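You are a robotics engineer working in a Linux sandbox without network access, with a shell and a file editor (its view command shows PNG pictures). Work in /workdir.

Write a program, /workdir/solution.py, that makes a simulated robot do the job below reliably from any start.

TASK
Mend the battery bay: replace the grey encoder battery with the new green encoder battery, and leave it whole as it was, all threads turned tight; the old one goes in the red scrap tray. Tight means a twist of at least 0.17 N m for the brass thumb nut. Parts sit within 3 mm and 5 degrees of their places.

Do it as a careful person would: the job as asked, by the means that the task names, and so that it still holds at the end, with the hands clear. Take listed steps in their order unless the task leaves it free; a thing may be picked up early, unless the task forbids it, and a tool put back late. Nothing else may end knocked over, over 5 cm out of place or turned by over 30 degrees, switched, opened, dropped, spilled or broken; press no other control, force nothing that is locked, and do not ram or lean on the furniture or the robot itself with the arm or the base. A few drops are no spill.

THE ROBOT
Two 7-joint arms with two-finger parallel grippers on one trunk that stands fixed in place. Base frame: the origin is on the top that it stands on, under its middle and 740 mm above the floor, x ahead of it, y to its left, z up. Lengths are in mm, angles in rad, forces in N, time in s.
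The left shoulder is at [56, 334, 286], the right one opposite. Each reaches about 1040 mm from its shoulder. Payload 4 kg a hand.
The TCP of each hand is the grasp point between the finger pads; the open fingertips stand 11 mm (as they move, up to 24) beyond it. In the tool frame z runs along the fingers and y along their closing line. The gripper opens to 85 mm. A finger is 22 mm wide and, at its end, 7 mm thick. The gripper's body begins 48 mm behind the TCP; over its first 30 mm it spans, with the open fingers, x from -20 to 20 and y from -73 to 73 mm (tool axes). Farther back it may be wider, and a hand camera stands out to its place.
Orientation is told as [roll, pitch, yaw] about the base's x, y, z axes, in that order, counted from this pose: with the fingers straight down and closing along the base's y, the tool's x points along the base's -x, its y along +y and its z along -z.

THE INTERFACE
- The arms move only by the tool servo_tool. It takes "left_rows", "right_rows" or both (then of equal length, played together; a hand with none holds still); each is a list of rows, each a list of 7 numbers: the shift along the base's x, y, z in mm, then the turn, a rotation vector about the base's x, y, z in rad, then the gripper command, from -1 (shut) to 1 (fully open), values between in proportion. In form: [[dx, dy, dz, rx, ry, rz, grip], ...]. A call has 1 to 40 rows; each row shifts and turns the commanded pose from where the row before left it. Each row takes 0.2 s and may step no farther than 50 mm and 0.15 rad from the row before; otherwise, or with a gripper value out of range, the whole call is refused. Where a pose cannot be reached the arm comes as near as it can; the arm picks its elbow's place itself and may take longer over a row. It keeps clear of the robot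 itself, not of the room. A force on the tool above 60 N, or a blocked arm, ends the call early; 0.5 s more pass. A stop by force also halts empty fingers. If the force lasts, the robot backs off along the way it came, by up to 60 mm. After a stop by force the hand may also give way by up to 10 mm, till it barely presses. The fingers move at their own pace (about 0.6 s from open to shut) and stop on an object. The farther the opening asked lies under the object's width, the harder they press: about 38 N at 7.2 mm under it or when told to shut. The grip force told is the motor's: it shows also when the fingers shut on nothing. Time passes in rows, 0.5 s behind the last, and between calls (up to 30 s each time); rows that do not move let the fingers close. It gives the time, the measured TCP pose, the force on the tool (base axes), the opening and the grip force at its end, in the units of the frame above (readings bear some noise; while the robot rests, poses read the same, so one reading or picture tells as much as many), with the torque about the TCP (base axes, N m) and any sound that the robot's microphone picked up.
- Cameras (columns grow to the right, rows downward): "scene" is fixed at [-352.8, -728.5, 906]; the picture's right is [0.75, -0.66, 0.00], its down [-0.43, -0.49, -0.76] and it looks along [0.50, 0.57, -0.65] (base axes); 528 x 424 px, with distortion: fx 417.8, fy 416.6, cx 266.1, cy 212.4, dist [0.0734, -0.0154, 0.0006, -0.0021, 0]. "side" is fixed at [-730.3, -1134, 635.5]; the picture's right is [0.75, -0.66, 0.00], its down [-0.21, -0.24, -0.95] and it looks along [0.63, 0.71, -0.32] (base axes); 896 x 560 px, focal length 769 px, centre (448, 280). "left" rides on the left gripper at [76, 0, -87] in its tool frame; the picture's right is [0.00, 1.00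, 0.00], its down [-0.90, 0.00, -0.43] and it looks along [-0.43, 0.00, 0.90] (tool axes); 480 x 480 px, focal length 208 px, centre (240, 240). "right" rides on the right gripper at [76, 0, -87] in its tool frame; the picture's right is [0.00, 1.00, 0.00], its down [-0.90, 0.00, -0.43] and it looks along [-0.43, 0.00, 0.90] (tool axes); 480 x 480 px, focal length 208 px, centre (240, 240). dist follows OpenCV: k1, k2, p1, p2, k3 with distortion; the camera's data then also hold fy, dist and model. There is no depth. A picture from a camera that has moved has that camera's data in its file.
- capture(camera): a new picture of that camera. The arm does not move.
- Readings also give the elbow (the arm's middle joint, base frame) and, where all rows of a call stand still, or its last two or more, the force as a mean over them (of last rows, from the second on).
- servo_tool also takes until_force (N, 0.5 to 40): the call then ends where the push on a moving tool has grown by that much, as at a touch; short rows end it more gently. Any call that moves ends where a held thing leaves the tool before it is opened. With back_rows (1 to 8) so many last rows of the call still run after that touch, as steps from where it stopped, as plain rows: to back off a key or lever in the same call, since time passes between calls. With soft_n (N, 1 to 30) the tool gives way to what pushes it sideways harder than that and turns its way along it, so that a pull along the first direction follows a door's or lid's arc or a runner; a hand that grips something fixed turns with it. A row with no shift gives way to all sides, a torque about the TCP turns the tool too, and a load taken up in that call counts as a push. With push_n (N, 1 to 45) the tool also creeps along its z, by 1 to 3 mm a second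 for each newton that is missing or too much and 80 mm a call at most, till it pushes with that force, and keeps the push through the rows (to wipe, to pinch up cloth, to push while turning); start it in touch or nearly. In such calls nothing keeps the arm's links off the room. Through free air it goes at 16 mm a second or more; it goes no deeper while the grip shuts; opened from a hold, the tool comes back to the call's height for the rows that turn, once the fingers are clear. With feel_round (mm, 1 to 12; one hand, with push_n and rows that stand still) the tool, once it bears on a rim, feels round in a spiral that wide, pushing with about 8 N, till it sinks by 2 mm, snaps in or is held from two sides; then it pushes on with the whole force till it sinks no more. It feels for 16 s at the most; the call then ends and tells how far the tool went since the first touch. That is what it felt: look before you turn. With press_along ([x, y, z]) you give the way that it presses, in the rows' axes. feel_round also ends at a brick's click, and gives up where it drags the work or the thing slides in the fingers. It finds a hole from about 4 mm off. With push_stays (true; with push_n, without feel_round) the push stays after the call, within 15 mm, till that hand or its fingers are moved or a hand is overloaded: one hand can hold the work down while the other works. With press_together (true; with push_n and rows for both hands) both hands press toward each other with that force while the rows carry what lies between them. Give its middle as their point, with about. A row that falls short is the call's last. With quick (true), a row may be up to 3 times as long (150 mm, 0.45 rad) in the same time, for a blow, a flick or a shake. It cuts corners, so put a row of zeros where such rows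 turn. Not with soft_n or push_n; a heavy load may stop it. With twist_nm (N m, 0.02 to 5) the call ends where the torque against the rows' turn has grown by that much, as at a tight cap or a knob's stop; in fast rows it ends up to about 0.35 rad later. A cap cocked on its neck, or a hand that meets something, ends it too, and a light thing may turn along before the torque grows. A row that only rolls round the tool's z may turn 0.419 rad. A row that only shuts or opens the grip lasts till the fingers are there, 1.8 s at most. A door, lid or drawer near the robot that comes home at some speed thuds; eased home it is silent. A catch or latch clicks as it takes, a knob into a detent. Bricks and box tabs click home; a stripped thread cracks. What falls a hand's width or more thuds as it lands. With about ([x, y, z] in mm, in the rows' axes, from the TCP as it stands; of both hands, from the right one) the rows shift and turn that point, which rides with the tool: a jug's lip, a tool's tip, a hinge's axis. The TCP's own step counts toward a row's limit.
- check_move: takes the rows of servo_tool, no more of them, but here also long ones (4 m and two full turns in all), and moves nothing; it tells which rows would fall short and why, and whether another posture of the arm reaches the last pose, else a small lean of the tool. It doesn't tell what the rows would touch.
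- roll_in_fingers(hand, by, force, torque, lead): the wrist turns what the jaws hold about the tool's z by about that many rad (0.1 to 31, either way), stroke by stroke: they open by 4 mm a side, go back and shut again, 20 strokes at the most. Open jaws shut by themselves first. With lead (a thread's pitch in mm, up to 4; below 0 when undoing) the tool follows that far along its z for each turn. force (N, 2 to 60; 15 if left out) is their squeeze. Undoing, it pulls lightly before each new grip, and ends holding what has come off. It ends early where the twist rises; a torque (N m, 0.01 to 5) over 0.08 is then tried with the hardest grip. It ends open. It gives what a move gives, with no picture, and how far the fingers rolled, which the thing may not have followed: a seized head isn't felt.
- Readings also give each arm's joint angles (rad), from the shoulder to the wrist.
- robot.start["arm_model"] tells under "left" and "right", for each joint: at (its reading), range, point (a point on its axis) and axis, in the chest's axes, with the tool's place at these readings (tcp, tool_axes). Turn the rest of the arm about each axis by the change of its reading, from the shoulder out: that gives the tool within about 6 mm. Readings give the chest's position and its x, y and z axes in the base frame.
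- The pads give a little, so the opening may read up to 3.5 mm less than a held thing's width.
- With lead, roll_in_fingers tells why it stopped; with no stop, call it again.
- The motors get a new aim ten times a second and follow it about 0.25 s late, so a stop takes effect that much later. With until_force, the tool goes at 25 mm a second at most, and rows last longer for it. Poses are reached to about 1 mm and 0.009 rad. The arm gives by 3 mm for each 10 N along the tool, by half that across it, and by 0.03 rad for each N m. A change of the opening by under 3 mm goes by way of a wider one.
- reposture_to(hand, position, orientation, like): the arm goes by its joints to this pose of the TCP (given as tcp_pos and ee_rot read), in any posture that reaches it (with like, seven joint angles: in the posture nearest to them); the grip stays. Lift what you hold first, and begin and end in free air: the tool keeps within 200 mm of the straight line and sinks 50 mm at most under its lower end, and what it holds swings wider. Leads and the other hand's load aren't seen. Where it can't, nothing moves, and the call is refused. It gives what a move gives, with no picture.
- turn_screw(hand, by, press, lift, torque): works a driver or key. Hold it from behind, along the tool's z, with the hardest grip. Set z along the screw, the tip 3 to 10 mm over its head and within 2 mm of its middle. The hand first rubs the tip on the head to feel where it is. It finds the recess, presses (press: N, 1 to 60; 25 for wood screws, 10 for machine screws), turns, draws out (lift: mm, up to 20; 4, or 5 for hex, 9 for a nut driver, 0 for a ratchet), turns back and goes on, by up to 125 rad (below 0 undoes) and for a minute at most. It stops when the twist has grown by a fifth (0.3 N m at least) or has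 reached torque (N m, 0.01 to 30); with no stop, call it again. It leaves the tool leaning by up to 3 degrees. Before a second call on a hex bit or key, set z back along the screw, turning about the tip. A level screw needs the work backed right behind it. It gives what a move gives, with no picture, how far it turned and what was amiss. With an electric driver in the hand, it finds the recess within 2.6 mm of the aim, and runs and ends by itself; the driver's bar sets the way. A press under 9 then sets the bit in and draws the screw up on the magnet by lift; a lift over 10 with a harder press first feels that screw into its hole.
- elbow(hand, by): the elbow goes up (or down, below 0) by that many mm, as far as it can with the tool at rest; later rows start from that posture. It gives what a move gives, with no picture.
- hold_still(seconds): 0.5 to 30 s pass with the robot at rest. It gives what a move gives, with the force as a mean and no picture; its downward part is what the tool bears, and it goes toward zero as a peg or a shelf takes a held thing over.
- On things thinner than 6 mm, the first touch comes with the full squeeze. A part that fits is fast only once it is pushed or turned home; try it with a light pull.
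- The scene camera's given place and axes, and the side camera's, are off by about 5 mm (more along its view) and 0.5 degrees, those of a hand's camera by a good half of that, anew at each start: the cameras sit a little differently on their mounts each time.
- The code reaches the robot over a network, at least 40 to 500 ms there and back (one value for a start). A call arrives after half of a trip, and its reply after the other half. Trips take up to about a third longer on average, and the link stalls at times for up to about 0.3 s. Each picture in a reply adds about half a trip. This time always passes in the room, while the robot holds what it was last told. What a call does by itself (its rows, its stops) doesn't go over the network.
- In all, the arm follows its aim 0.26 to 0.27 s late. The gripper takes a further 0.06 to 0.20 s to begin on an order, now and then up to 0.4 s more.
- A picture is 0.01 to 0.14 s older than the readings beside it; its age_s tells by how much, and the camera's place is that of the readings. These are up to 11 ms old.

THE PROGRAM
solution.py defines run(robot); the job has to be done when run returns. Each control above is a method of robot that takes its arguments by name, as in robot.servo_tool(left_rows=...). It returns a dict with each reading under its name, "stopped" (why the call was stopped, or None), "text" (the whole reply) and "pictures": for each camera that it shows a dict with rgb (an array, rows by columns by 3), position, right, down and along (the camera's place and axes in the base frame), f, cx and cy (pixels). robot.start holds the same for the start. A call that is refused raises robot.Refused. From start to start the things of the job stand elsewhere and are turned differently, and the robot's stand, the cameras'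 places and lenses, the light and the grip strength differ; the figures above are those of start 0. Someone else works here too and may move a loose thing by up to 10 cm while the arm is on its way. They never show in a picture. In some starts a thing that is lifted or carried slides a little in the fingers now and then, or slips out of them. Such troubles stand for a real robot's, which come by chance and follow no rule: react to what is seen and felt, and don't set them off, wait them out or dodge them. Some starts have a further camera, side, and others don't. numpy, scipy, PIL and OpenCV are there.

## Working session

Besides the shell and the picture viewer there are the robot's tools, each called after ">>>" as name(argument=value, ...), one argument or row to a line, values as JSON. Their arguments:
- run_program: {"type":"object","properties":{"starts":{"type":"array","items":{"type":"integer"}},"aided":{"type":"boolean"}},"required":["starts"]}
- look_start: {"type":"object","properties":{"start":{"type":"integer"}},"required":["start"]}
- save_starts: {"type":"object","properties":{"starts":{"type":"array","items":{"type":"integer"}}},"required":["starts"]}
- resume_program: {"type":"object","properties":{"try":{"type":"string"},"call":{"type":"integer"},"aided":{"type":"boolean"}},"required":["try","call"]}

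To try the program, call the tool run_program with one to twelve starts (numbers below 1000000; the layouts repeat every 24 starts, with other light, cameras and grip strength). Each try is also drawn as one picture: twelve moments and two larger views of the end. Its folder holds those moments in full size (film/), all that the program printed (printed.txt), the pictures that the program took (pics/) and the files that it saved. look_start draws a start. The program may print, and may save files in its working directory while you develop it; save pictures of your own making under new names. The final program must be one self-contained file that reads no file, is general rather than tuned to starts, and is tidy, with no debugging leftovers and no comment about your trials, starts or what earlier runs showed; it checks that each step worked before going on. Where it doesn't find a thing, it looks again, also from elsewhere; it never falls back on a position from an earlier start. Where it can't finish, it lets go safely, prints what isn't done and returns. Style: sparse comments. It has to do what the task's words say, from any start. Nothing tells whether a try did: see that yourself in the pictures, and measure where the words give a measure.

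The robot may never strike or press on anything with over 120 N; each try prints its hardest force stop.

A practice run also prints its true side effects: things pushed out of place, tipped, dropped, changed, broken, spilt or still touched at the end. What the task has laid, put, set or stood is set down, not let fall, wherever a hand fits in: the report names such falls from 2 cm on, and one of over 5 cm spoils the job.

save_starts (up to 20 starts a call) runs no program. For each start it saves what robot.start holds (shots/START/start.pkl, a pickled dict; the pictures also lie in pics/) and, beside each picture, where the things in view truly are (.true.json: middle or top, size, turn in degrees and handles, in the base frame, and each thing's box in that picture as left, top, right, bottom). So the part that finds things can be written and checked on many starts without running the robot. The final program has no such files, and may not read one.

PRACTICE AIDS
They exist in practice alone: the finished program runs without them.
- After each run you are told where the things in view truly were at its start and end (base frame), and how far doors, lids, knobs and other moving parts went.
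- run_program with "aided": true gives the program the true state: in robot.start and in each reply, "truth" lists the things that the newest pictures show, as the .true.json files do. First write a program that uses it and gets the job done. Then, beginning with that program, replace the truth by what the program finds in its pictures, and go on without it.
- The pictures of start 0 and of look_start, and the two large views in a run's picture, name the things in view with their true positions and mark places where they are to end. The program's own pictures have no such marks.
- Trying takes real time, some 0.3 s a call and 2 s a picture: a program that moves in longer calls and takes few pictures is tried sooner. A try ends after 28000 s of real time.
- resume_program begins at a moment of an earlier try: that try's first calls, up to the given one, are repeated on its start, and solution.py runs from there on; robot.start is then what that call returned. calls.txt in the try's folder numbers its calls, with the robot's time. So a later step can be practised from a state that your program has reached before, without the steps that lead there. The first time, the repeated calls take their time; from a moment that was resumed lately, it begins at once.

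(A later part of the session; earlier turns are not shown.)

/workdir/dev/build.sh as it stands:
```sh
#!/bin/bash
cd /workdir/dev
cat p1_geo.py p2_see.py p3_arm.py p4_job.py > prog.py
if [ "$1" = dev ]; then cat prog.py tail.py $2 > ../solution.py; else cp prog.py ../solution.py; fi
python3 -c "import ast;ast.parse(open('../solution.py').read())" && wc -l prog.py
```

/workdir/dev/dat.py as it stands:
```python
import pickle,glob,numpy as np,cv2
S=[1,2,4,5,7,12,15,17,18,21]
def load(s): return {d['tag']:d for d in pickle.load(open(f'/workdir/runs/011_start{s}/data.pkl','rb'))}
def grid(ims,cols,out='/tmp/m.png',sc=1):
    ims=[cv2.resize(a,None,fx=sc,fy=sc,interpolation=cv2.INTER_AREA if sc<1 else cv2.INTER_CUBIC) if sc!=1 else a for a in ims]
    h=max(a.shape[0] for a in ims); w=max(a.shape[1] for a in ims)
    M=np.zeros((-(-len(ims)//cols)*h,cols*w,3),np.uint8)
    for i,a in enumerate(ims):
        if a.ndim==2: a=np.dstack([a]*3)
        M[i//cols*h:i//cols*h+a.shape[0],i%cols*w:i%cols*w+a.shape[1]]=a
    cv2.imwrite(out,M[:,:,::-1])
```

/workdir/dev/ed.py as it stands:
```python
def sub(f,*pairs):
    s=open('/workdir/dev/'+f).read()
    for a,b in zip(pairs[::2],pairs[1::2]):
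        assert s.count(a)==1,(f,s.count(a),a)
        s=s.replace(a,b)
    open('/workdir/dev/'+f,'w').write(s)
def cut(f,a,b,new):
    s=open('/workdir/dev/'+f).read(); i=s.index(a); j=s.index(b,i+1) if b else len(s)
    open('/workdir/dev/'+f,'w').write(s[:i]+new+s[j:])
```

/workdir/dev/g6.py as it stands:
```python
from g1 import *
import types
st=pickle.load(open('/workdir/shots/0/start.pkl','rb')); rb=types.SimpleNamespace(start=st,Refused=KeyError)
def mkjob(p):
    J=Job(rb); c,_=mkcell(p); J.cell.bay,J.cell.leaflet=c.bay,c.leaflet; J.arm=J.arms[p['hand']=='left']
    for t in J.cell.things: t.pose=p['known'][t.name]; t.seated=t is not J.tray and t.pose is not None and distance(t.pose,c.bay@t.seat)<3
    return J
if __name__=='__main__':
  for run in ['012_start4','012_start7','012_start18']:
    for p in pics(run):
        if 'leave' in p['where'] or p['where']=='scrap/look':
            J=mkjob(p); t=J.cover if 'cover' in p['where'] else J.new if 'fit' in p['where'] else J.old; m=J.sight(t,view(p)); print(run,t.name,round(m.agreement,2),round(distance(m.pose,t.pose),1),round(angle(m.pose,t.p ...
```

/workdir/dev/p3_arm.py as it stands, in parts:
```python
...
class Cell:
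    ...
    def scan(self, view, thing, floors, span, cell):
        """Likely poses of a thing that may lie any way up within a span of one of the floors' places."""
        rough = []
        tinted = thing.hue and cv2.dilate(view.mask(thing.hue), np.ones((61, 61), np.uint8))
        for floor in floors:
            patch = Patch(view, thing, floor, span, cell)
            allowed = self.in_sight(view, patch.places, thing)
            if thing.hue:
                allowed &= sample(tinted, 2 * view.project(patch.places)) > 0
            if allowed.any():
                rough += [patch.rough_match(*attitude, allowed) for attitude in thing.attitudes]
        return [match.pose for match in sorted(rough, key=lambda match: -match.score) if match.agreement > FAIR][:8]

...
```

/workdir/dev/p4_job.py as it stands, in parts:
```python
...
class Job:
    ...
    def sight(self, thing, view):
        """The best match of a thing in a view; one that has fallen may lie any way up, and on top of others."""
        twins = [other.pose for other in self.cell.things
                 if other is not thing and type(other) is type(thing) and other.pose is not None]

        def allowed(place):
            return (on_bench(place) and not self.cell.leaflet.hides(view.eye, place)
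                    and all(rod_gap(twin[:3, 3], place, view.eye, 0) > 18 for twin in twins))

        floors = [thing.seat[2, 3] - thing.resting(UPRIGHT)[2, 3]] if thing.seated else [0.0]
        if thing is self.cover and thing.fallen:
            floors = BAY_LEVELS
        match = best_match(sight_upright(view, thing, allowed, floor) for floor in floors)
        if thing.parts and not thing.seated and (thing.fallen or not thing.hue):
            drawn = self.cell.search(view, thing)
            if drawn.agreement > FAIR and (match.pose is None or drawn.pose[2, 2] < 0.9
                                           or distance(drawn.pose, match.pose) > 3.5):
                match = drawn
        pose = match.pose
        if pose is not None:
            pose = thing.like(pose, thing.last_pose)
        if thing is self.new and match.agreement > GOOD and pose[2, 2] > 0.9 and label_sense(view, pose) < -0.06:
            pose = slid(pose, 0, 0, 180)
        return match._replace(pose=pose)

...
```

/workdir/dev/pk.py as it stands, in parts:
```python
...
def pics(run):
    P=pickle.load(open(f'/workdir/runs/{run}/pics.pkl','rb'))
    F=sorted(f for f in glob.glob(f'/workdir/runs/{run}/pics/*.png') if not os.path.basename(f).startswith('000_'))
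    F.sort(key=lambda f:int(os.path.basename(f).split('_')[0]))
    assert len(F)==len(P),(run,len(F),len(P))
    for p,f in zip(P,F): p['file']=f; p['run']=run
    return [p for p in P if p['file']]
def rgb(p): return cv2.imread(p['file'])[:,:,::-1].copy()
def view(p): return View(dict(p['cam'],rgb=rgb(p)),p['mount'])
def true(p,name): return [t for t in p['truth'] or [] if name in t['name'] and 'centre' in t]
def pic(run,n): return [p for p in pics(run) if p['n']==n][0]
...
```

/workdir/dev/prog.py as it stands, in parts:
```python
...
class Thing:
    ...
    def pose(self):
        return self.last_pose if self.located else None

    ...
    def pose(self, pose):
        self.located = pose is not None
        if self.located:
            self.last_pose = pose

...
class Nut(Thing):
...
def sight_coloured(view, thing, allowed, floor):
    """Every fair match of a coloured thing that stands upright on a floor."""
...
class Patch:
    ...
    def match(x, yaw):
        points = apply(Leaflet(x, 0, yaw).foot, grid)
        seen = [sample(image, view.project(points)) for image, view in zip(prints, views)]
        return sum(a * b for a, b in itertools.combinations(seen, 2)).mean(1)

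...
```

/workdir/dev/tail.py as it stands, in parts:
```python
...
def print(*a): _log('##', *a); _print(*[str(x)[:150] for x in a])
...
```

>>> run_program(
  starts=[38,42,43,44,45,46,47,49,51,52,55,57],
  aided=true,
)

```text
start 38: the program ran to its end; ended at 1399 s after 529 calls; force stops 0; side effects: none; picture: runs/026_start38/film.png
truly, at the start (base frame, mm): battery cover middle [115.0, 0.0, 87.0], turned -90.0 degrees; green encoder battery middle [3.0, -142.0, 13.0], turned 12.0 degrees; brass thumb nut middle [115.0, 56.0, 90.0], turned -90.0 degrees; brass thumb nut middle [115.0, -56.0, 90.0], turned -90.0 degrees; grey encoder battery middle [115.0, 0.0, 63.0], turned -90.0 degrees; red scrap tray top [26.0, 143.0, 4.0], turned -78.0 degrees; gripper leaflet middle [214.0, -690.0, 133.0], turned -90.0 degrees; carton leaflet middle [234.0, 910.0, 133.0], turned -90.0 degrees; red tape gun middle [-86.0, 644.0, 29.0], turned 10.0 degrees
truly, at the end (base frame, mm): battery cover middle [115.0, -1.0, 86.0], turned -90.0 degrees; green encoder battery middle [115.0, 0.0, 63.0], turned -90.0 degrees; brass thumb nut middle [115.0, 56.0, 90.0], turned 114.0 degrees; brass thumb nut middle [115.0, -56.0, 90.0], turned 133.0 degrees; grey encoder battery middle [28.0, 143.0, 17.0], turned -79.0 degrees; red scrap tray top [26.0, 143.0, 4.0], turned -78.0 degrees; gripper leaflet middle [214.0, -690.0, 133.0], turned -90.0 degrees; carton leaflet middle [234.0, 910.0, 133.0], turned -90.0 degrees; red tape gun middle [-86.0, 644.0, 29.0], turned 10.0 degrees
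Setback: the cover did not go in and needs a new grip
Setback: the left thumb nut slipped out of the fingers
The battery bay is mended.

start 42: the program ran to its end; ended at 1128 s after 484 calls; force stops 0; side effects: none; picture: runs/026_start42/film.png
truly, at the start (base frame, mm): battery cover middle [165.0, 0.0, 87.0], turned -90.0 degrees; green encoder battery middle [109.0, -195.0, 13.0], turned 143.0 degrees; brass thumb nut middle [165.0, 56.0, 90.0], turned -90.0 degrees; brass thumb nut middle [165.0, -56.0, 90.0], turned -90.0 degrees; grey encoder battery middle [165.0, 0.0, 63.0], turned -90.0 degrees; red scrap tray top [113.0, 171.0, 4.0], turned -101.0 degrees; gripper leaflet middle [264.0, -690.0, 133.0], turned -90.0 degrees; jaw sensor middle [55.0, -540.0, 14.0], turned -90.0 degrees; blue air fitting middle [60.0, -470.0, 13.0], turned -90.0 degrees; battery leaflet middle [315.0, -90.0, 128.0], turned -93.0 degrees; spacer bush middle [-15.0, -540.0, 8.0], turned -180.0 degrees; knurled nut middle [-10.0, -470.0, 8.0], turned -90.0 degrees; scrap tray middle [113.0, 171.0, 13.0], turned -101.0 degrees; sliding jaw middle [-85.0, -543.0, 19.0], turned 90.0 degrees; gripper finger middle [-85.0, -471.0, 26.0], turned 90.0 degrees
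truly, at the end (base frame, mm): battery cover middle [165.0, 0.0, 86.0], turned -90.0 degrees; green encoder battery middle [165.0, 0.0, 63.0], turned -90.0 degrees; brass thumb nut middle [165.0, 56.0, 90.0], turned -21.0 degrees; brass thumb nut middle [165.0, -56.0, 90.0], turned 162.0 degrees; grey encoder battery middle [112.0, 171.0, 17.0], turned -101.0 degrees; red scrap tray top [113.0, 171.0, 4.0], turned -101.0 degrees; gripper leaflet middle [264.0, -690.0, 133.0], turned -90.0 degrees; jaw sensor middle [55.0, -540.0, 14.0], turned -90.0 degrees
The battery bay is mended.

start 43: the program ran to its end; ended at 1096 s after 492 calls; force stops 0; side effects: none; picture: runs/026_start43/film.png
truly, at the start (base frame, mm): battery cover middle [165.0, 0.0, 87.0], turned -90.0 degrees; green encoder battery middle [112.0, -187.0, 13.0], turned -163.0 degrees; brass thumb nut middle [165.0, 56.0, 90.0], turned -90.0 degrees; brass thumb nut middle [165.0, -56.0, 90.0], turned -90.0 degrees; grey encoder battery middle [165.0, 0.0, 63.0], turned -90.0 degrees; red scrap tray top [61.0, 150.0, 4.0], turned -85.0 degrees; battery leaflet middle [297.0, -69.0, 128.0], turned -85.0 degrees; red tape gun middle [-36.0, 644.0, 29.0], turned 10.0 degrees; carton leaflet middle [284.0, 910.0, 133.0], turned -90.0 degrees
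truly, at the end (base frame, mm): battery cover middle [165.0, 0.0, 86.0], turned -90.0 degrees; green encoder battery middle [165.0, 0.0, 63.0], turned -90.0 degrees; brass thumb nut middle [165.0, 56.0, 90.0], turned 67.0 degrees; brass thumb nut middle [165.0, -56.0, 90.0], turned -6.0 degrees; grey encoder battery middle [61.0, 152.0, 17.0], turned -85.0 degrees; red scrap tray top [61.0, 150.0, 4.0], turned -85.0 degrees; gripper leaflet middle [264.0, -690.0, 133.0], turned -90.0 degrees; carton leaflet middle [284.0, 910.0, 133.0], turned -90.0 degrees; red tape gun middle [-36.0, 644.0, 29.0], turned 10.0 degrees; jaw sensor middle [55.0, -540.0, 14.0], turned -90.0 degrees
Setback: the green battery is not where it was
Setback: the green battery is not where it was
The battery bay is mended.

start 44: the program ran to its end; ended at 1154 s after 537 calls; force stops 0; side effects: none; picture: runs/026_start44/film.png
truly, at the start (base frame, mm): battery cover middle [115.0, 0.0, 87.0], turned -90.0 degrees; green encoder battery middle [62.0, -137.0, 13.0], turned -7.0 degrees; brass thumb nut middle [115.0, 56.0, 90.0], turned -90.0 degrees; brass thumb nut middle [115.0, -56.0, 90.0], turned -90.0 degrees; grey encoder battery middle [115.0, 0.0, 63.0], turned -90.0 degrees; red scrap tray top [28.0, 147.0, 4.0], turned -59.0 degrees; gripper leaflet middle [214.0, -690.0, 133.0], turned -90.0 degrees; carton leaflet middle [234.0, 910.0, 133.0], turned -90.0 degrees; red tape gun middle [-86.0, 644.0, 29.0], turned 10.0 degrees
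truly, at the end (base frame, mm): battery cover middle [115.0, 0.0, 86.0], turned -90.0 degrees; green encoder battery middle [115.0, 0.0, 63.0], turned -90.0 degrees; brass thumb nut middle [115.0, 56.0, 90.0], turned -22.0 degrees; brass thumb nut middle [115.0, -56.0, 90.0], turned 1.0 degrees; grey encoder battery middle [30.0, 147.0, 17.0], turned -89.0 degrees; red scrap tray top [28.0, 147.0, 4.0], turned -59.0 degrees; gripper leaflet middle [214.0, -690.0, 133.0], turned -90.0 degrees; carton leaflet middle [234.0, 910.0, 133.0], turned -90.0 degrees; red tape gun middle [-86.0, 644.0, 29.0], turned 10.0 degrees
The battery bay is mended.

start 45: the program ran to its end; ended at 1162 s after 548 calls; force stops 0; side effects: none; picture: runs/026_start45/film.png
truly, at the start (base frame, mm): battery cover middle [115.0, 0.0, 87.0], turned -90.0 degrees; green encoder battery middle [189.0, -48.0, 13.0], turned -89.0 degrees; brass thumb nut middle [115.0, 56.0, 90.0], turned -90.0 degrees; brass thumb nut middle [115.0, -56.0, 90.0], turned -90.0 degrees; grey encoder battery middle [115.0, 0.0, 63.0], turned -90.0 degrees; red scrap tray top [60.0, 178.0, 4.0], turned -114.0 degrees; gripper leaflet middle [214.0, -690.0, 133.0], turned -90.0 degrees; carton leaflet middle [234.0, 910.0, 133.0], turned -90.0 degrees; red tape gun middle [-86.0, 644.0, 29.0], turned 10.0 degrees
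truly, at the end (base frame, mm): battery cover middle [115.0, 1.0, 86.0], turned -90.0 degrees; green encoder battery middle [115.0, 0.0, 63.0], turned -90.0 degrees; brass thumb nut middle [115.0, 56.0, 90.0], turned -21.0 degrees; brass thumb nut middle [115.0, -56.0, 90.0], turned 159.0 degrees; grey encoder battery middle [60.0, 178.0, 17.0], turned -83.0 degrees; red scrap tray top [60.0, 178.0, 4.0], turned -114.0 degrees; gripper leaflet middle [214.0, -690.0, 133.0], turned -90.0 degrees; carton leaflet middle [234.0, 910.0, 133.0], turned -90.0 degrees; red tape gun middle [-86.0, 644.0, 29.0], turned 10.0 degrees
Setback: the right thumb nut is not where it was
Setback: the right thumb nut is not where it was
Setback: the right thumb nut is not where it was
Setback: the right thumb nut is not where it was
Setback: the right thumb nut is not where it was
Setback: the right thumb nut is not where it was
The battery bay is mended.

start 46: the program ran to its end; ended at 1134 s after 509 calls; force stops 0; side effects: none; picture: runs/026_start46/film.png
truly, at the start (base frame, mm): battery cover middle [115.0, 0.0, 87.0], turned -90.0 degrees; green encoder battery middle [47.0, -142.0, 13.0], turned -120.0 degrees; brass thumb nut middle [115.0, 56.0, 90.0], turned -90.0 degrees; brass thumb nut middle [115.0, -56.0, 90.0], turned -90.0 degrees; grey encoder battery middle [115.0, 0.0, 63.0], turned -90.0 degrees; red scrap tray top [75.0, 189.0, 4.0], turned -64.0 degrees; gripper leaflet middle [214.0, -690.0, 133.0], turned -90.0 degrees; carton leaflet middle [234.0, 910.0, 133.0], turned -90.0 degrees; red tape gun middle [-86.0, 644.0, 29.0], turned 10.0 degrees
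truly, at the end (base frame, mm): battery cover middle [115.0, 1.0, 86.0], turned -90.0 degrees; green encoder battery middle [115.0, 0.0, 63.0], turned -90.0 degrees; brass thumb nut middle [115.0, 56.0, 90.0], turned -28.0 degrees; brass thumb nut middle [115.0, -56.0, 90.0], turned -25.0 degrees; grey encoder battery middle [79.0, 191.0, 17.0], turned -64.0 degrees; red scrap tray top [75.0, 189.0, 4.0], turned -64.0 degrees; gripper leaflet middle [214.0, -690.0, 133.0], turned -90.0 degrees; carton leaflet middle [234.0, 910.0, 133.0], turned -90.0 degrees; red tape gun middle [-86.0, 644.0, 29.0], turned 10.0 degrees
The battery bay is mended.

start 47: the program ran to its end; ended at 1118 s after 496 calls; force stops 0; side effects: none; picture: runs/026_start47/film.png
truly, at the start (base frame, mm): battery cover middle [115.0, 0.0, 87.0], turned -90.0 degrees; green encoder battery middle [83.0, -149.0, 13.0], turned -110.0 degrees; brass thumb nut middle [115.0, 56.0, 90.0], turned -90.0 degrees; brass thumb nut middle [115.0, -56.0, 90.0], turned -90.0 degrees; grey encoder battery middle [115.0, 0.0, 63.0], turned -90.0 degrees; red scrap tray top [70.0, 162.0, 4.0], turned -84.0 degrees; gripper leaflet middle [214.0, -690.0, 133.0], turned -90.0 degrees; carton leaflet middle [234.0, 910.0, 133.0], turned -90.0 degrees; red tape gun middle [-86.0, 644.0, 29.0], turned 10.0 degrees
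truly, at the end (base frame, mm): battery cover middle [115.0, 0.0, 86.0], turned -90.0 degrees; green encoder battery middle [115.0, 0.0, 63.0], turned -89.0 degrees; brass thumb nut middle [115.0, 56.0, 90.0], turned 160.0 degrees; brass thumb nut middle [115.0, -56.0, 90.0], turned 131.0 degrees; grey encoder battery middle [70.0, 163.0, 17.0], turned -84.0 degrees; red scrap tray top [70.0, 162.0, 4.0], turned -84.0 degrees; gripper leaflet middle [214.0, -690.0, 133.0], turned -90.0 degrees; carton leaflet middle [234.0, 910.0, 133.0], turned -90.0 degrees; red tape gun middle [-86.0, 644.0, 29.0], turned 10.0 degrees
The battery bay is mended.

start 49: the program ran to its end; ended at 1126 s after 514 calls; force stops 0; side effects: none; picture: runs/026_start49/film.png
truly, at the start (base frame, mm): battery cover middle [115.0, 0.0, 87.0], turned -90.0 degrees; green encoder battery middle [7.0, -244.0, 13.0], turned -95.0 degrees; brass thumb nut middle [115.0, 56.0, 90.0], turned -90.0 degrees; brass thumb nut middle [115.0, -56.0, 90.0], turned -90.0 degrees; grey encoder battery middle [115.0, 0.0, 63.0], turned -90.0 degrees; red scrap tray top [47.0, 183.0, 4.0], turned -103.0 degrees; gripper leaflet middle [214.0, -690.0, 133.0], turned -90.0 degrees; carton leaflet middle [234.0, 910.0, 133.0], turned -90.0 degrees; red tape gun middle [-86.0, 644.0, 29.0], turned 10.0 degrees
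truly, at the end (base frame, mm): battery cover middle [116.0, 0.0, 86.0], turned -90.0 degrees; green encoder battery middle [115.0, 0.0, 63.0], turned -90.0 degrees; brass thumb nut middle [115.0, 56.0, 90.0], turned 0.0 degrees; brass thumb nut middle [115.0, -56.0, 90.0], turned -21.0 degrees; grey encoder battery middle [48.0, 182.0, 17.0], turned -102.0 degrees; red scrap tray top [47.0, 183.0, 4.0], turned -103.0 degrees; gripper leaflet middle [214.0, -690.0, 133.0], turned -90.0 degrees; carton leaflet middle [234.0, 910.0, 133.0], turned -90.0 degrees; red tape gun middle [-86.0, 644.0, 29.0], turned 10.0 degrees
Setback: the cover slipped out of the fingers
The battery bay is mended.

start 51: the program ran to its end; ended at 1246 s after 534 calls; force stops 0; side effects: none; picture: runs/026_start51/film.png
truly, at the start (base frame, mm): battery cover middle [115.0, 0.0, 87.0], turned -90.0 degrees; green encoder battery middle [78.0, -121.0, 13.0], turned -112.0 degrees; brass thumb nut middle [115.0, 56.0, 90.0], turned -90.0 degrees; brass thumb nut middle [115.0, -56.0, 90.0], turned -90.0 degrees; grey encoder battery middle [115.0, 0.0, 63.0], turned -90.0 degrees; red scrap tray top [11.0, 173.0, 4.0], turned -103.0 degrees; gripper leaflet middle [214.0, -690.0, 133.0], turned -90.0 degrees; carton leaflet middle [234.0, 910.0, 133.0], turned -90.0 degrees; red tape gun middle [-86.0, 644.0, 29.0], turned 10.0 degrees
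truly, at the end (base frame, mm): battery cover middle [114.0, -1.0, 86.0], turned -90.0 degrees; green encoder battery middle [115.0, 0.0, 63.0], turned -90.0 degrees; brass thumb nut middle [115.0, 56.0, 90.0], turned -154.0 degrees; brass thumb nut middle [115.0, -56.0, 90.0], turned 134.0 degrees; grey encoder battery middle [15.0, 171.0, 17.0], turned -74.0 degrees; red scrap tray top [11.0, 173.0, 4.0], turned -103.0 degrees; gripper leaflet middle [214.0, -690.0, 133.0], turned -90.0 degrees; carton leaflet middle [234.0, 910.0, 133.0], turned -90.0 degrees; red tape gun middle [-86.0, 644.0, 29.0], turned 10.0 degrees
The battery bay is mended.

start 52: the program ran to its end; ended at 1243 s after 509 calls; force stops 0; side effects: none; picture: runs/026_start52/film.png
truly, at the start (base frame, mm): battery cover middle [115.0, 0.0, 87.0], turned -90.0 degrees; green encoder battery middle [88.0, -133.0, 13.0], turned 97.0 degrees; brass thumb nut middle [115.0, 56.0, 90.0], turned -90.0 degrees; brass thumb nut middle [115.0, -56.0, 90.0], turned -90.0 degrees; grey encoder battery middle [115.0, 0.0, 63.0], turned -90.0 degrees; red scrap tray top [37.0, 196.0, 4.0], turned -75.0 degrees; gripper leaflet middle [214.0, -690.0, 133.0], turned -90.0 degrees; carton leaflet middle [234.0, 910.0, 133.0], turned -90.0 degrees; red tape gun middle [-86.0, 644.0, 29.0], turned 10.0 degrees
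truly, at the end (base frame, mm): battery cover middle [115.0, 0.0, 86.0], turned -90.0 degrees; brass thumb nut middle [115.0, 56.0, 90.0], turned 6.0 degrees; brass thumb nut middle [115.0, -56.0, 90.0], turned 153.0 degrees; grey encoder battery middle [37.0, 197.0, 17.0], turned -46.0 degrees; red scrap tray top [37.0, 196.0, 4.0], turned -75.0 degrees; gripper leaflet middle [214.0, -690.0, 133.0], turned -90.0 degrees; carton leaflet middle [234.0, 910.0, 133.0], turned -90.0 degrees; red tape gun middle [-86.0, 644.0, 29.0], turned 10.0 degrees
The battery bay is mended.

start 55: the program ran to its end; ended at 1148 s after 518 calls; force stops 0; side effects: none; picture: runs/026_start55/film.png
truly, at the start (base frame, mm): battery cover middle [115.0, 0.0, 87.0], turned -90.0 degrees; green encoder battery middle [43.0, -249.0, 13.0], turned 6.0 degrees; brass thumb nut middle [115.0, 56.0, 90.0], turned -90.0 degrees; brass thumb nut middle [115.0, -56.0, 90.0], turned -90.0 degrees; grey encoder battery middle [115.0, 0.0, 63.0], turned -90.0 degrees; red scrap tray top [59.0, 185.0, 4.0], turned -129.0 degrees; gripper leaflet middle [214.0, -690.0, 133.0], turned -90.0 degrees; carton leaflet middle [234.0, 910.0, 133.0], turned -90.0 degrees; red tape gun middle [-86.0, 644.0, 29.0], turned 10.0 degrees
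truly, at the end (base frame, mm): battery cover middle [115.0, 0.0, 86.0], turned -90.0 degrees; green encoder battery middle [115.0, 0.0, 63.0], turned -90.0 degrees; brass thumb nut middle [115.0, 56.0, 90.0], turned -19.0 degrees; brass thumb nut middle [115.0, -56.0, 90.0], turned -20.0 degrees; grey encoder battery middle [57.0, 186.0, 17.0], turned -99.0 degrees; red scrap tray top [59.0, 185.0, 4.0], turned -129.0 degrees; gripper leaflet middle [214.0, -690.0, 133.0], turned -90.0 degrees; carton leaflet middle [234.0, 910.0, 133.0], turned -90.0 degrees; red tape gun middle [-86.0, 644.0, 29.0], turned 10.0 degrees
Setback: the green battery slipped out of the fingers
Setback: the green battery slipped out of the fingers
The battery bay is mended.

start 57: the program ran to its end; ended at 1376 s after 609 calls; force stops 0; side effects: none; picture: runs/026_start57/film.png
truly, at the start (base frame, mm): battery cover middle [115.0, 0.0, 87.0], turned -90.0 degrees; green encoder battery middle [-1.0, -202.0, 13.0], turned -115.0 degrees; brass thumb nut middle [115.0, 56.0, 90.0], turned -90.0 degrees; brass thumb nut middle [115.0, -56.0, 90.0], turned -90.0 degrees; grey encoder battery middle [115.0, 0.0, 63.0], turned -90.0 degrees; red scrap tray top [74.0, 189.0, 4.0], turned -65.0 degrees; gripper leaflet middle [214.0, -690.0, 133.0], turned -90.0 degrees; carton leaflet middle [234.0, 910.0, 133.0], turned -90.0 degrees; red tape gun middle [-86.0, 644.0, 29.0], turned 10.0 degrees
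truly, at the end (base frame, mm): battery cover middle [115.0, 1.0, 86.0], turned -90.0 degrees; green encoder battery middle [115.0, 0.0, 63.0], turned -90.0 degrees; brass thumb nut middle [115.0, 56.0, 90.0], turned 86.0 degrees; brass thumb nut middle [115.0, -56.0, 90.0], turned -36.0 degrees; grey encoder battery middle [76.0, 192.0, 17.0], turned -35.0 degrees; red scrap tray top [74.0, 189.0, 4.0], turned -65.0 degrees; gripper leaflet middle [214.0, -690.0, 133.0], turned -90.0 degrees; carton leaflet middle [234.0, 910.0, 133.0], turned -90.0 degrees; red tape gun middle [-86.0, 644.0, 29.0], turned 10.0 degrees
Setback: the green battery slipped out of the fingers
Setback: the right thumb nut slipped out of the fingers
Setback: the left thumb nut slipped out of the fingers
The battery bay is mended.
```

```bash
cd /workdir/dev; grep -n "Setback" ../runs/026_start45/log.txt; awk '/Setback/{c++} {l[NR]=$0} END{}' ../runs/026_start45/log.txt; n=$(grep -n "Setback" ../runs/026_start45/log.txt | head -1 | cut -d: -f1); sed -n "$((n-4)),$((n+110))p" ../runs/026_start45/log.txt | grep -E "sight|PIC|##" | cut -c1-260
```

```text
332:## Setback: the right thumb nut is not where it was
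341:## Setback: the right thumb nut is not where it was
351:## Setback: the right thumb nut is not where it was
361:## Setback: the right thumb nut is not where it was
372:## Setback: the right thumb nut is not where it was
386:## Setback: the right thumb nut is not where it was
     sight right thumb nut 0.89 [ 129.  -208.9    8. ] 0.0 up [0. 0. 1.] 0.0s
289 fit_nut/start_nut/fetch/pick/take/confirm/look PIC cov[115,1,87]y-90.0t0 gre[115,0,63]y-90.0t0 bra[196,-305,8]y94.0t0 bra[161,-295,8]y94.0t0 gre[60,178,17]y-83.0t0 red[60,178,4]y-114.0tNone scr[60,178,13]y-114.0t0
     sight right thumb nut 0.91 [ 161.3 -294.7    8. ] 0.0 up [0. 0. 1.] 0.0s
## Setback: the right thumb nut is not where it was
293 fit_nut/start_nut/fetch/lay_aside/relay/pick/take/confirm/look PIC cov[115,1,87]y-90.0t0 gre[115,0,63]y-90.0t0 bra[196,-305,8]y94.0t0 bra[161,-295,8]y94.0t0 gre[60,178,17]y-83.0t0 red[60,178,4]y-114.0tNone
     sight right thumb nut 0.85 [ 159.5 -294.6    8. ] 0.0 up [0. 0. 1.] 0.0s
295 fit_nut/start_nut/fetch/lay_aside/relay/pick/take/confirm/look PIC cov[115,1,87]y-90.0t0 gre[115,0,63]y-90.0t0 bra[196,-305,8]y94.0t0 bra[161,-295,8]y94.0t0 gre[60,178,17]y-83.0t0 red[60,178,4]y-114.0tNone
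     sight right thumb nut 0.0 0.0s
## Setback: the right thumb nut is not where it was
297 fit_nut/start_nut/fetch/pick/locate/look_round/look PIC cov[115,1,87]y-90.0t0 gre[115,0,63]y-90.0t0 bra[196,-305,8]y94.0t0 bra[161,-295,8]y94.0t0 gre[60,178,17]y-83.0t0 red[60,178,4]y-114.0tNone
     sight right thumb nut 0.87 [ 159.3 -294.9    8. ] -0.0 up [0. 0. 1.] 0.0s
299 fit_nut/start_nut/fetch/lay_aside/relay/pick/take/confirm/look PIC cov[115,1,87]y-90.0t0 gre[115,0,63]y-90.0t0 bra[196,-305,8]y94.0t0 bra[161,-295,8]y94.0t0 gre[60,178,17]y-83.0t0 red[60,178,4]y-114.0tNone
     sight right thumb nut 0.87 [ 159.3 -294.7    8. ] -0.0 up [0. 0. 1.] 0.0s
301 fit_nut/start_nut/fetch/lay_aside/relay/pick/take/confirm/look PIC cov[115,1,87]y-90.0t0 gre[115,0,63]y-90.0t0 bra[196,-305,8]y94.0t0 bra[161,-295,8]y94.0t0 gre[60,178,17]y-83.0t0 red[60,178,4]y-114.0tNone
     sight right thumb nut 0.0 0.0s
## Setback: the right thumb nut is not where it was
303 fit_nut/start_nut/fetch/pick/locate/look_round/look PIC cov[115,1,87]y-90.0t0 gre[115,0,63]y-90.0t0 bra[196,-305,8]y94.0t0 bra[161,-295,8]y94.0t0 gre[60,178,17]y-83.0t0 red[60,178,4]y-114.0tNone
     sight right thumb nut 0.85 [ 159.2 -294.4    8. ] 0.0 up [0. 0. 1.] 0.0s
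305 fit_nut/start_nut/fetch/lay_aside/relay/pick/take/confirm/look PIC cov[115,1,87]y-90.0t0 gre[115,0,63]y-90.0t0 bra[196,-305,8]y94.0t0 bra[161,-295,8]y94.0t0 gre[60,178,17]y-83.0t0 red[60,178,4]y-114.0tNone
     sight right thumb nut 0.87 [ 159.4 -294.6    8. ] -0.0 up [0. 0. 1.] 0.0s
307 fit_nut/start_nut/fetch/lay_aside/relay/pick/take/confirm/look PIC cov[115,1,87]y-90.0t0 gre[115,0,63]y-90.0t0 bra[196,-305,8]y94.0t0 bra[161,-295,8]y94.0t0 gre[60,178,17]y-83.0t0 red[60,178,4]y-114.0tNone
     sight right thumb nut 0.0 0.0s
## Setback: the right thumb nut is not where it was
309 fit_nut/start_nut/fetch/pick/locate/look_round/look PIC cov[115,1,87]y-90.0t0 gre[115,0,63]y-90.0t0 bra[196,-305,8]y94.0t0 bra[161,-295,8]y94.0t0 gre[60,178,17]y-83.0t0 red[60,178,4]y-114.0tNone
     sight right thumb nut 0.85 [ 159.4 -294.5    8. ] -0.0 up [0. 0. 1.] 0.0s
311 fit_nut/start_nut/fetch/lay_aside/relay/pick/take/confirm/look PIC cov[115,1,87]y-90.0t0 gre[115,0,63]y-90.0t0 bra[196,-305,8]y94.0t0 bra[161,-295,8]y94.0t0 gre[60,178,17]y-83.0t0 red[60,178,4]y-114.0tNone
     sight right thumb nut 0.85 [ 159.2 -294.4    8. ] -0.0 up [0. 0. 1.] 0.0s
314 fit_nut/start_nut/fetch/lay_aside/relay/pick/take/confirm/look PIC cov[115,1,87]y-90.0t0 gre[115,0,63]y-90.0t0 bra[196,-305,8]y94.0t0 bra[161,-295,8]y94.0t0 gre[60,178,17]y-83.0t0 red[60,178,4]y-114.0tNone
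     sight right thumb nut 0.0 0.0s
## Setback: the right thumb nut is not where it was
316 fit_nut/start_nut/fetch/pick/locate/look_round/look PIC cov[115,1,87]y-90.0t0 gre[115,0,63]y-90.0t0 bra[196,-305,8]y94.0t0 bra[161,-295,8]y94.0t0 gre[60,178,17]y-83.0t0 red[60,178,4]y-114.0tNone
     sight right thumb nut 0.84 [ 158.7 -294.     8. ] 0.0 up [0. 0. 1.] 0.0s
322 fit_nut/start_nut/fetch/lay_aside/relay/pick/take/confirm/look PIC cov[115,1,87]y-90.0t0 gre[115,0,63]y-90.0t0 bra[196,-305,8]y94.0t0 bra[161,-295,8]y94.0t0 gre[60,178,17]y-83.0t0 red[60,178,4]y-114.0tNone
     sight right thumb nut 0.85 [ 159.8 -293.9    8. ] 0.0 up [0. 0. 1.] 0.0s
324 fit_nut/start_nut/fetch/lay_aside/relay/pick/take/confirm/look PIC cov[115,1,87]y-90.0t0 gre[115,0,63]y-90.0t0 bra[196,-305,8]y94.0t0 bra[161,-295,8]y94.0t0 gre[60,178,17]y-83.0t0 red[60,178,4]y-114.0tNone
     sight right thumb nut 0.0 0.0s
## Setback: the right thumb nut is not where it was
326 fit_nut/start_nut/fetch/pick/locate/look_round/look PIC cov[115,1,87]y-90.0t0 gre[115,0,63]y-90.0t0 bra[196,-305,8]y94.0t0 bra[161,-295,8]y94.0t0 gre[60,178,17]y-83.0t0 red[60,178,4]y-114.0tNone
     sight right thumb nut 0.85 [ 159.6 -294.     8. ] 0.0 up [0. 0. 1.] 0.0s
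332 fit_nut/start_nut/fetch/lay_aside/relay/pick/take/confirm/look PIC cov[115,1,87]y-90.0t0 gre[115,0,63]y-90.0t0 bra[196,-305,8]y94.0t0 bra[161,-295,8]y94.0t0 gre[60,178,17]y-83.0t0 red[60,178,4]y-114.0tNone
     sight right thumb nut 0.91 [ 160.3 -294.4    8. ] -0.0 up [0. 0. 1.] 0.0s
334 fit_nut/start_nut/fetch/lay_aside/relay/pick/take/confirm/look PIC cov[115,1,87]y-90.0t0 gre[115,0,63]y-90.0t0 bra[196,-305,8]y94.0t0 bra[161,-295,8]y94.0t0 gre[60,178,17]y-83.0t0 red[60,178,4]y-114.0tNone
     sight right thumb nut 0.92 [ 160.2 -294.4    8. ] -0.0 up [0. 0. 1.] 0.0s
345 fit_nut/start_nut/fetch/lay_aside/relay/set_down/look PIC cov[115,1,87]y-90.0t0 gre[115,0,63]y-90.0t0 bra[196,-305,8]y94.0t0 bra[118,-156,133]y94.0t0 gre[60,178,17]y-83.0t0 red[60,178,4]y-114.0tNone scr[60,178,13]y-114.0t0
     sight scrap tray 0.0 0.0s
350 fit_nut/start_nut/fetch/lay_aside/relay/set_down/look PIC cov[115,1,87]y-90.0t0 gre[115,0,63]y-90.0t0 bra[196,-305,8]y94.0t0 bra[100,-145,8]y94.0t0 gre[60,178,17]y-83.0t0 red[60,178,4]y-114.0tNone scr[60,178,13]y-114.0t0
     sight right thumb nut 0.96 [  99.4 -144.3    8. ] 0.0 up [0. 0. 1.] 0.0s
355 fit_nut/start_nut/fetch/pick/take/confirm/look PIC cov[115,1,87]y-90.0t0 gre[115,0,63]y-90.0t0 bra[196,-305,8]y94.0t0 bra[100,-145,8]y94.0t0 gre[60,178,17]y-83.0t0 red[60,178,4]y-114.0tNone scr[60,178,13]y-114.0t0
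     sight right thumb nut 0.98 [ 100.  -144.5    8. ] 0.0 up [0. 0. 1.] 0.0s
357 fit_nut/start_nut/fetch/pick/take/confirm/look PIC cov[115,1,87]y-90.0t0 gre[115,0,63]y-90.0t0 bra[196,-305,8]y94.0t0 bra[100,-145,8]y94.0t0 gre[60,178,17]y-83.0t0 red[60,178,4]y-114.0tNone scr[60,178,13]y-114.0t0
     sight right thumb nut 0.97 [  99.9 -144.4    8. ] 0.0 up [0. 0. 1.] 0.0s
```

```bash
cd /workdir/dev; n=$(grep -n "Setback" ../runs/026_start43/log.txt | head -1 | cut -d: -f1); sed -n "$((n-4)),$((n+30))p" ../runs/026_start43/log.txt | grep -E "sight|PIC|##" | cut -c1-260
```

```text
     sight green battery 0.98 [ 112.  -186.5   12.5] -164.0 up [0. 0. 1.] 0.0s
244 fit_battery/fetch/pick/take/confirm/look PIC cov[20,-159,10]y-91.0t0 gre[158,-242,13]y-166.0t0 bra[85,-127,8]y94.0t0 bra[165,-125,8]y31.0t0 gre[61,152,17]y-85.0t0 red[61,150,4]y-85.0tNone scr[61,150,13]y-85.0t0
     sight green battery 0.75 [ 152.7 -236.5   12.5] -166.0 up [0. 0. 1.] 0.0s
## Setback: the green battery is not where it was
250 fit_battery/fetch/pick/take/confirm/look PIC cov[20,-159,10]y-91.0t0 gre[173,-259,13]y-165.0t0 bra[85,-127,8]y94.0t0 bra[165,-125,8]y31.0t0 gre[61,152,17]y-85.0t0 red[61,150,4]y-85.0tNone scr[61,150,13]y-85.0t0
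     sight green battery 0.98 [ 171.8 -259.1   12.5] -166.0 up [0. 0. 1.] 0.0s
## Setback: the green battery is not where it was
252 fit_battery/fetch/pick/take/confirm/look PIC cov[20,-159,10]y-91.0t0 gre[173,-259,13]y-165.0t0 bra[85,-127,8]y94.0t0 bra[165,-125,8]y31.0t0 gre[61,152,17]y-85.0t0 red[61,150,4]y-85.0tNone scr[61,150,13]y-85.0t0
     sight green battery 0.98 [ 172.1 -258.7   12.5] -165.8 up [0. 0. 1.] 0.0s
254 fit_battery/fetch/pick/take/confirm/look PIC cov[20,-159,10]y-91.0t0 gre[173,-259,13]y-165.0t0 bra[85,-127,8]y94.0t0 bra[165,-125,8]y31.0t0 gre[61,152,17]y-85.0t0 red[61,150,4]y-85.0tNone scr[61,150,13]y-85.0t0
     sight green battery 0.96 [ 172.7 -258.6   12.5] -166.0 up [0. 0. 1.] 0.0s
```

```bash
cd /workdir/dev; grep -E "^(28[5-9]|29[0-9]|30[0-1]) " ../runs/026_start45/log.txt | cut -c1-200; ls ../runs/026_start45/pics | tail -50 | tr '\n' ' '; cat pk.py
```

```text
285 t639 L fit_nut/start_nut/fetch/pick/take/travel/swing p 115.1,1.1,166.8 r 0.0,0.2,180.0 q -0.0,0.0,0.8,-1.4 e85 F 0.3,0.2,-0.4 T 0.07,-0.03,0.00 w 37.3 
286 t641 L fit_nut/start_nut/fetch/pick/take/travel/glide/move p 130.0,-207.4,152.1 r -0.2,0.1,180.0 q -0.0,0.0,1.1,-1.4 e100 F -0.1,0.6,-1.1 T -0.01,0.01,-0.02 w 37.3 
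287 fit_nut/start_nut/fetch/pick/take/confirm/look PIC cov[115,1,87]y-90.0t0 gre[115,0,63]y-90.0t0 bra[196,-305,8]y94.0t0 bra[130,-209,8]y94.0t0 gre[60,178,17]y-83.0t0 red[60,178,4]y-114.0tNone scr[60
288 t646 L fit_nut/start_nut/fetch/pick/take/move p 127.4,-210.1,67.1 r 0.3,-0.3,180.0 q -0.0,0.0,0.9,-1.4 e105 F 0.0,-0.6,-0.6 T 0.03,0.02,0.00 w 37.3 
289 fit_nut/start_nut/fetch/pick/take/confirm/look PIC cov[115,1,87]y-90.0t0 gre[115,0,63]y-90.0t0 bra[196,-305,8]y94.0t0 bra[161,-295,8]y94.0t0 gre[60,178,17]y-83.0t0 red[60,178,4]y-114.0tNone scr[60
290 t648 L draw_back/rise/move p 127.7,-210.5,152.0 r 0.4,-0.2,180.0 q -0.0,0.0,1.1,-1.4 e100 F -0.6,-0.3,0.0 T 0.01,0.00,-0.02 w 37.3 
291 t650 L fit_nut/start_nut/fetch/lay_aside/relay/pick/take/travel/glide/move p 161.8,-258.2,151.2 r -0.4,-8.4,179.9 q -0.1,-0.1,1.3,-1.3 e155 F 0.0,0.0,0.4 T 0.00,-0.01,-0.01 w 37.3 
292 t651 L fit_nut/start_nut/fetch/lay_aside/relay/pick/take/travel/glide/move p 189.0,-293.7,153.4 r 0.2,-15.1,-179.7 q -0.1,-0.2,1.4,-1.2 e190 F -0.6,-0.4,0.3 T 0.03,0.01,-0.01 w 37.3 
293 fit_nut/start_nut/fetch/lay_aside/relay/pick/take/confirm/look PIC cov[115,1,87]y-90.0t0 gre[115,0,63]y-90.0t0 bra[196,-305,8]y94.0t0 bra[161,-295,8]y94.0t0 gre[60,178,17]y-83.0t0 red[60,178,4]y-1
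294 t655 L fit_nut/start_nut/fetch/lay_aside/relay/pick/take/move p 173.5,-294.7,66.1 r 0.2,-15.1,179.8 q -0.1,-0.2,1.2,-1.2 e188 F 0.2,1.1,0.5 T 0.03,0.02,0.00 w 37.3 
295 fit_nut/start_nut/fetch/lay_aside/relay/pick/take/confirm/look PIC cov[115,1,87]y-90.0t0 gre[115,0,63]y-90.0t0 bra[196,-305,8]y94.0t0 bra[161,-295,8]y94.0t0 gre[60,178,17]y-83.0t0 red[60,178,4]y-1
296 t658 L draw_back/rise/move p 190.3,-295.3,153.0 r 0.3,-15.0,179.9 q -0.1,-0.2,1.4,-1.2 e192 F 0.3,-0.3,-1.3 T 0.02,0.03,-0.03 w 37.3 
297 fit_nut/start_nut/fetch/pick/locate/look_round/look PIC cov[115,1,87]y-90.0t0 gre[115,0,63]y-90.0t0 bra[196,-305,8]y94.0t0 bra[161,-295,8]y94.0t0 gre[60,178,17]y-83.0t0 red[60,178,4]y-114.0tNone
298 t660 L fit_nut/start_nut/fetch/lay_aside/relay/pick/take/travel/move p 186.3,-294.3,151.1 r 0.2,-15.0,179.9 q -0.1,-0.2,1.4,-1.2 e186 F -0.5,-0.5,0.7 T 0.00,0.01,0.02 w 37.3 
299 fit_nut/start_nut/fetch/lay_aside/relay/pick/take/confirm/look PIC cov[115,1,87]y-90.0t0 gre[115,0,63]y-90.0t0 bra[196,-305,8]y94.0t0 bra[161,-295,8]y94.0t0 gre[60,178,17]y-83.0t0 red[60,178,4]y-1
300 t664 L fit_nut/start_nut/fetch/lay_aside/relay/pick/take/move p 174.4,-294.4,65.7 r -0.2,-14.7,180.0 q -0.1,-0.2,1.2,-1.2 e186 F -0.3,-0.2,0.1 T 0.00,0.01,-0.02 w 37.3 
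301 fit_nut/start_nut/fetch/lay_aside/relay/pick/take/confirm/look PIC cov[115,1,87]y-90.0t0 gre[115,0,63]y-90.0t0 bra[196,-305,8]y94.0t0 bra[161,-295,8]y94.0t0 gre[60,178,17]y-83.0t0 red[60,178,4]y-1
341_left.json 341_left.png 343_left.json 343_left.png 345_left.json 345_left.png 347_left.json 347_left.png 349_left.json 349_left.png 351_left.json 351_left.png 354_left.json 354_left.png 356_left.json 356_left.png 358_left.json 358_left.png 361_left.json 361_left.png 363_left.json 363_left.png 369_left.json 369_left.png 371_left.json 371_left.png 373_left.json 373_left.png 380_left.json 380_left.png 382_left.json 382_left.png 393_left.json 393_left.png 398_left.json 398_left.png 404_left.json 404_left.png 406_left.json 406_left.png 503_left.json 503_left.png 505_left.json 505_left.png 594_left.json 594_left.png 597_left.json 597_left.png 600_left.json 600_left.png import pickle,glob,sys,os,cv2,types
from prog import *
from dat import grid
def pics(run):
    P=pickle.load(open(f'/workdir/runs/{run}/pics.pkl','rb'))
    F=sorted(f for f in glob.glob(f'/workdir/runs/{run}/pics/*.png') if not os.path.basename(f).startswith('000_'))
    F.sort(key=lambda f:int(os.path.basename(f).split('_')[0]))
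    assert len(F)==len(P),(run,len(F),len(P))
    for p,f in zip(P,F): p['file']=f; p['run']=run
    return [p for p in P if p['file']]
def rgb(p): return cv2.imread(p['file'])[:,:,::-1].copy()
def view(p): return View(dict(p['cam'],rgb=rgb(p)),p['mount'])
def true(p,name): return [t for t in p['truth'] or [] if name in t['name'] and 'centre' in t]
def pic(run,n): return [p for p in pics(run) if p['n']==n][0]
def crop(p,place,r=50,sc=3,draw=None):
    v=view(p); c=np.clip(v.project(np.array(place,float)),r,480-r).astype(int); im=cv2.resize(rgb(p)[c[1]-r:c[1]+r,c[0]-r:c[0]+r],None,fx=sc,fy=sc,interpolation=cv2.INTER_CUBIC)
    if draw is not None:
        for q in v.project(draw): cv2.circle(im,tuple(np.int32((q-c+r+.5)*sc)),1,(255,0,255),-1)
    return im
```

```bash
cd /workdir/dev; export OMP_NUM_THREADS=1; python3 - <<'E'
from pk import *
ims=[rgb(pic('026_start45',n)) for n in (293,295)]
cv2.imwrite('/tmp/a.png',np.hstack(ims)[:,:,::-1])
p=pic('026_start45',295); v=view(p); nut=Nut('n',1)
print(p['known'].keys(), [ (k,None if x is None else x[:3,3].round()) for k,x in p['known'].items()])
print([(m.agreement,m.pose[:3,3].round()) for m in sight_coloured(v,nut,lambda q:True,0)], v.eye)
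E
```

```text
dict_keys(['right thumb nut', 'left thumb nut', 'cover', 'grey battery', 'green battery', 'scrap tray']) [('right thumb nut', array([ 159., -295.,    8.])), ('left thumb nut', array([ 195., -305.,    8.])), ('cover', array([115.,   0.,  89.])), ('grey battery', array([ 60., 177.,  16.])), ('green battery', array([115.,   0.,  63.])), ('scrap tray', array([ 60., 177.,  12.]))]
[(np.float64(0.518075223696671), array([ -64., -536.,    8.])), (np.float64(0.5192054065840919), array([ 195., -305.,    8.]))] [ 269.62655312 -294.71883794  129.001975  ]
```

View /tmp/a.png

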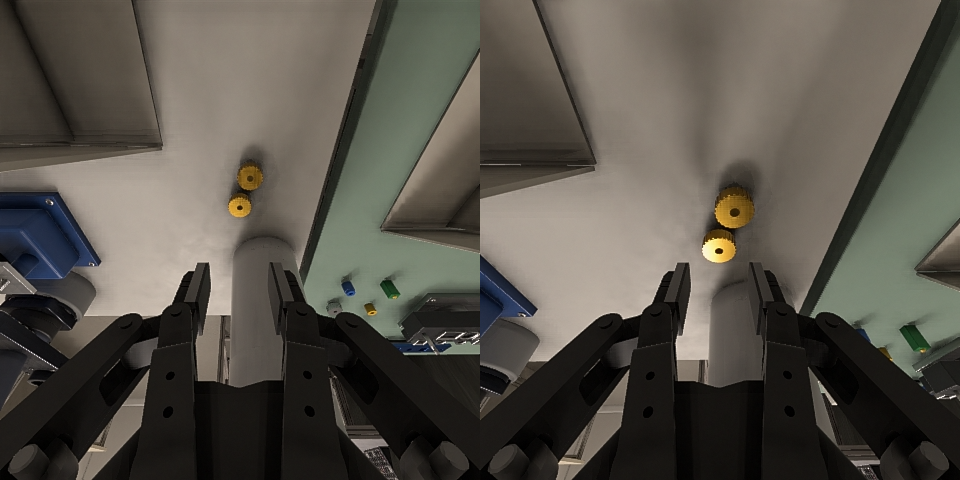

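```bash
cd /workdir/dev; export OMP_NUM_THREADS=1; python3 - <<'E'
from ed import *
sub('p4_job.py','''        if thing.parts and not thing.seated and (thing.fallen or not thing.hue):
''','''        missed = match.pose is None and (thing.located or not thing.hue)
        if thing.parts and not thing.seated and (thing.fallen or missed):
''')
sub('p3_arm.py','''        rough = []
        tinted''','''        rough, attitudes = [], thing.attitudes if thing.fallen else thing.attitudes[:1]
        tinted''','''for attitude in thing.attitudes]''','''for attitude in attitudes]''',
'''"""Likely poses of a thing that may lie any way up within a span of one of the floors' places."""''','''"""Likely poses of a thing within a span of one of the floors' places."""''')
E
./build.sh dev; grep -n "def mkjob" -A22 g6.py
```

```text
1569 prog.py
4:def mkjob(p):
5-    J=Job(rb); c,_=mkcell(p); J.cell.bay,J.cell.leaflet=c.bay,c.leaflet; J.arm=J.arms[p['hand']=='left']
6-    for t in J.cell.things: t.pose=p['known'][t.name]; t.seated=t is not J.tray and t.pose is not None and distance(t.pose,c.bay@t.seat)<3
7-    return J
8-if __name__=='__main__':
9-  for run in ['012_start4','012_start7','012_start18']:
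10-    for p in pics(run):
11-        if 'leave' in p['where'] or p['where']=='scrap/look':
12-            J=mkjob(p); t=J.cover if 'cover' in p['where'] else J.new if 'fit' in p['where'] else J.old; m=J.sight(t,view(p)); print(run,t.name,round(m.agreement,2),round(distance(m.pose,t.pose),1),round(angle(m.pose,t.pose),1),J.scrapped(J.old))
```

```bash
cd /workdir/dev; export OMP_NUM_THREADS=1; cat > g10.py <<'E'
from g6 import *
import time
for run in sys.argv[1:]:
  for p in pics(run):
    if p['leaflet'] is None or not p['truth']: continue
    J=mkjob(p); v=None
    for t in (*J.nuts,J.new):
        if t.pose is None or t.seated or p['load']==t.name or t.pose[2,2]<.9: continue
        if t is not J.new and 'confirm' not in p['where']: continue
        v=v or view(p); t0=time.time(); m=J.sight(t,v)
        if t.views and m.pose is not None:
            tr=true(p,'brass' if t is not J.new else 'green enc'); e=min([norm(m.pose[:2,3]-x['centre'][:2]) for x in tr]+[999])
            print(run[4:],p['n'],t.name[:5],round(m.agreement,2),'err',round(e,1),f'{time.time()-t0:.1f}s',end=' | ')
E
python3 g10.py 026_start45 026_start43 026_start38 026_start44 026_start57 026_start51 026_start52 026_start46
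```

```text
Traceback (most recent call last):
  File "/workdir/dev/g10.py", line 6, in <module>
    J=mkjob(p); v=None
  File "/workdir/dev/g6.py", line 6, in mkjob
    for t in J.cell.things: t.pose=p['known'][t.name]; t.seated=t is not J.tray and t.pose is not None and distance(t.pose,c.bay@t.seat)<3
                                                                                                                           ~~~~~^~~~~~~
ValueError: matmul: Input operand 0 does not have enough dimensions (has 0, gufunc core with signature (n?,k),(k,m?)->(n?,m?) requires 1)
```

```bash
cd /workdir/dev; export OMP_NUM_THREADS=1; sed -i "s/if p\['leaflet'\] is None or/if p['leaflet'] is None or p['bay'] is None or/" g10.py; python3 g10.py 026_start45 026_start43 026_start38 026_start44 026_start57 026_start51 026_start52 026_start46
```

```text
start45 295 right 0.89 err 0.3 0.4s | start45 301 right 0.88 err 0.2 0.4s | start45 307 right 0.88 err 0.2 0.4s | start45 314 right 0.89 err 0.4 0.4s | start45 324 right 1.01 err 0.2 0.3s | 
```

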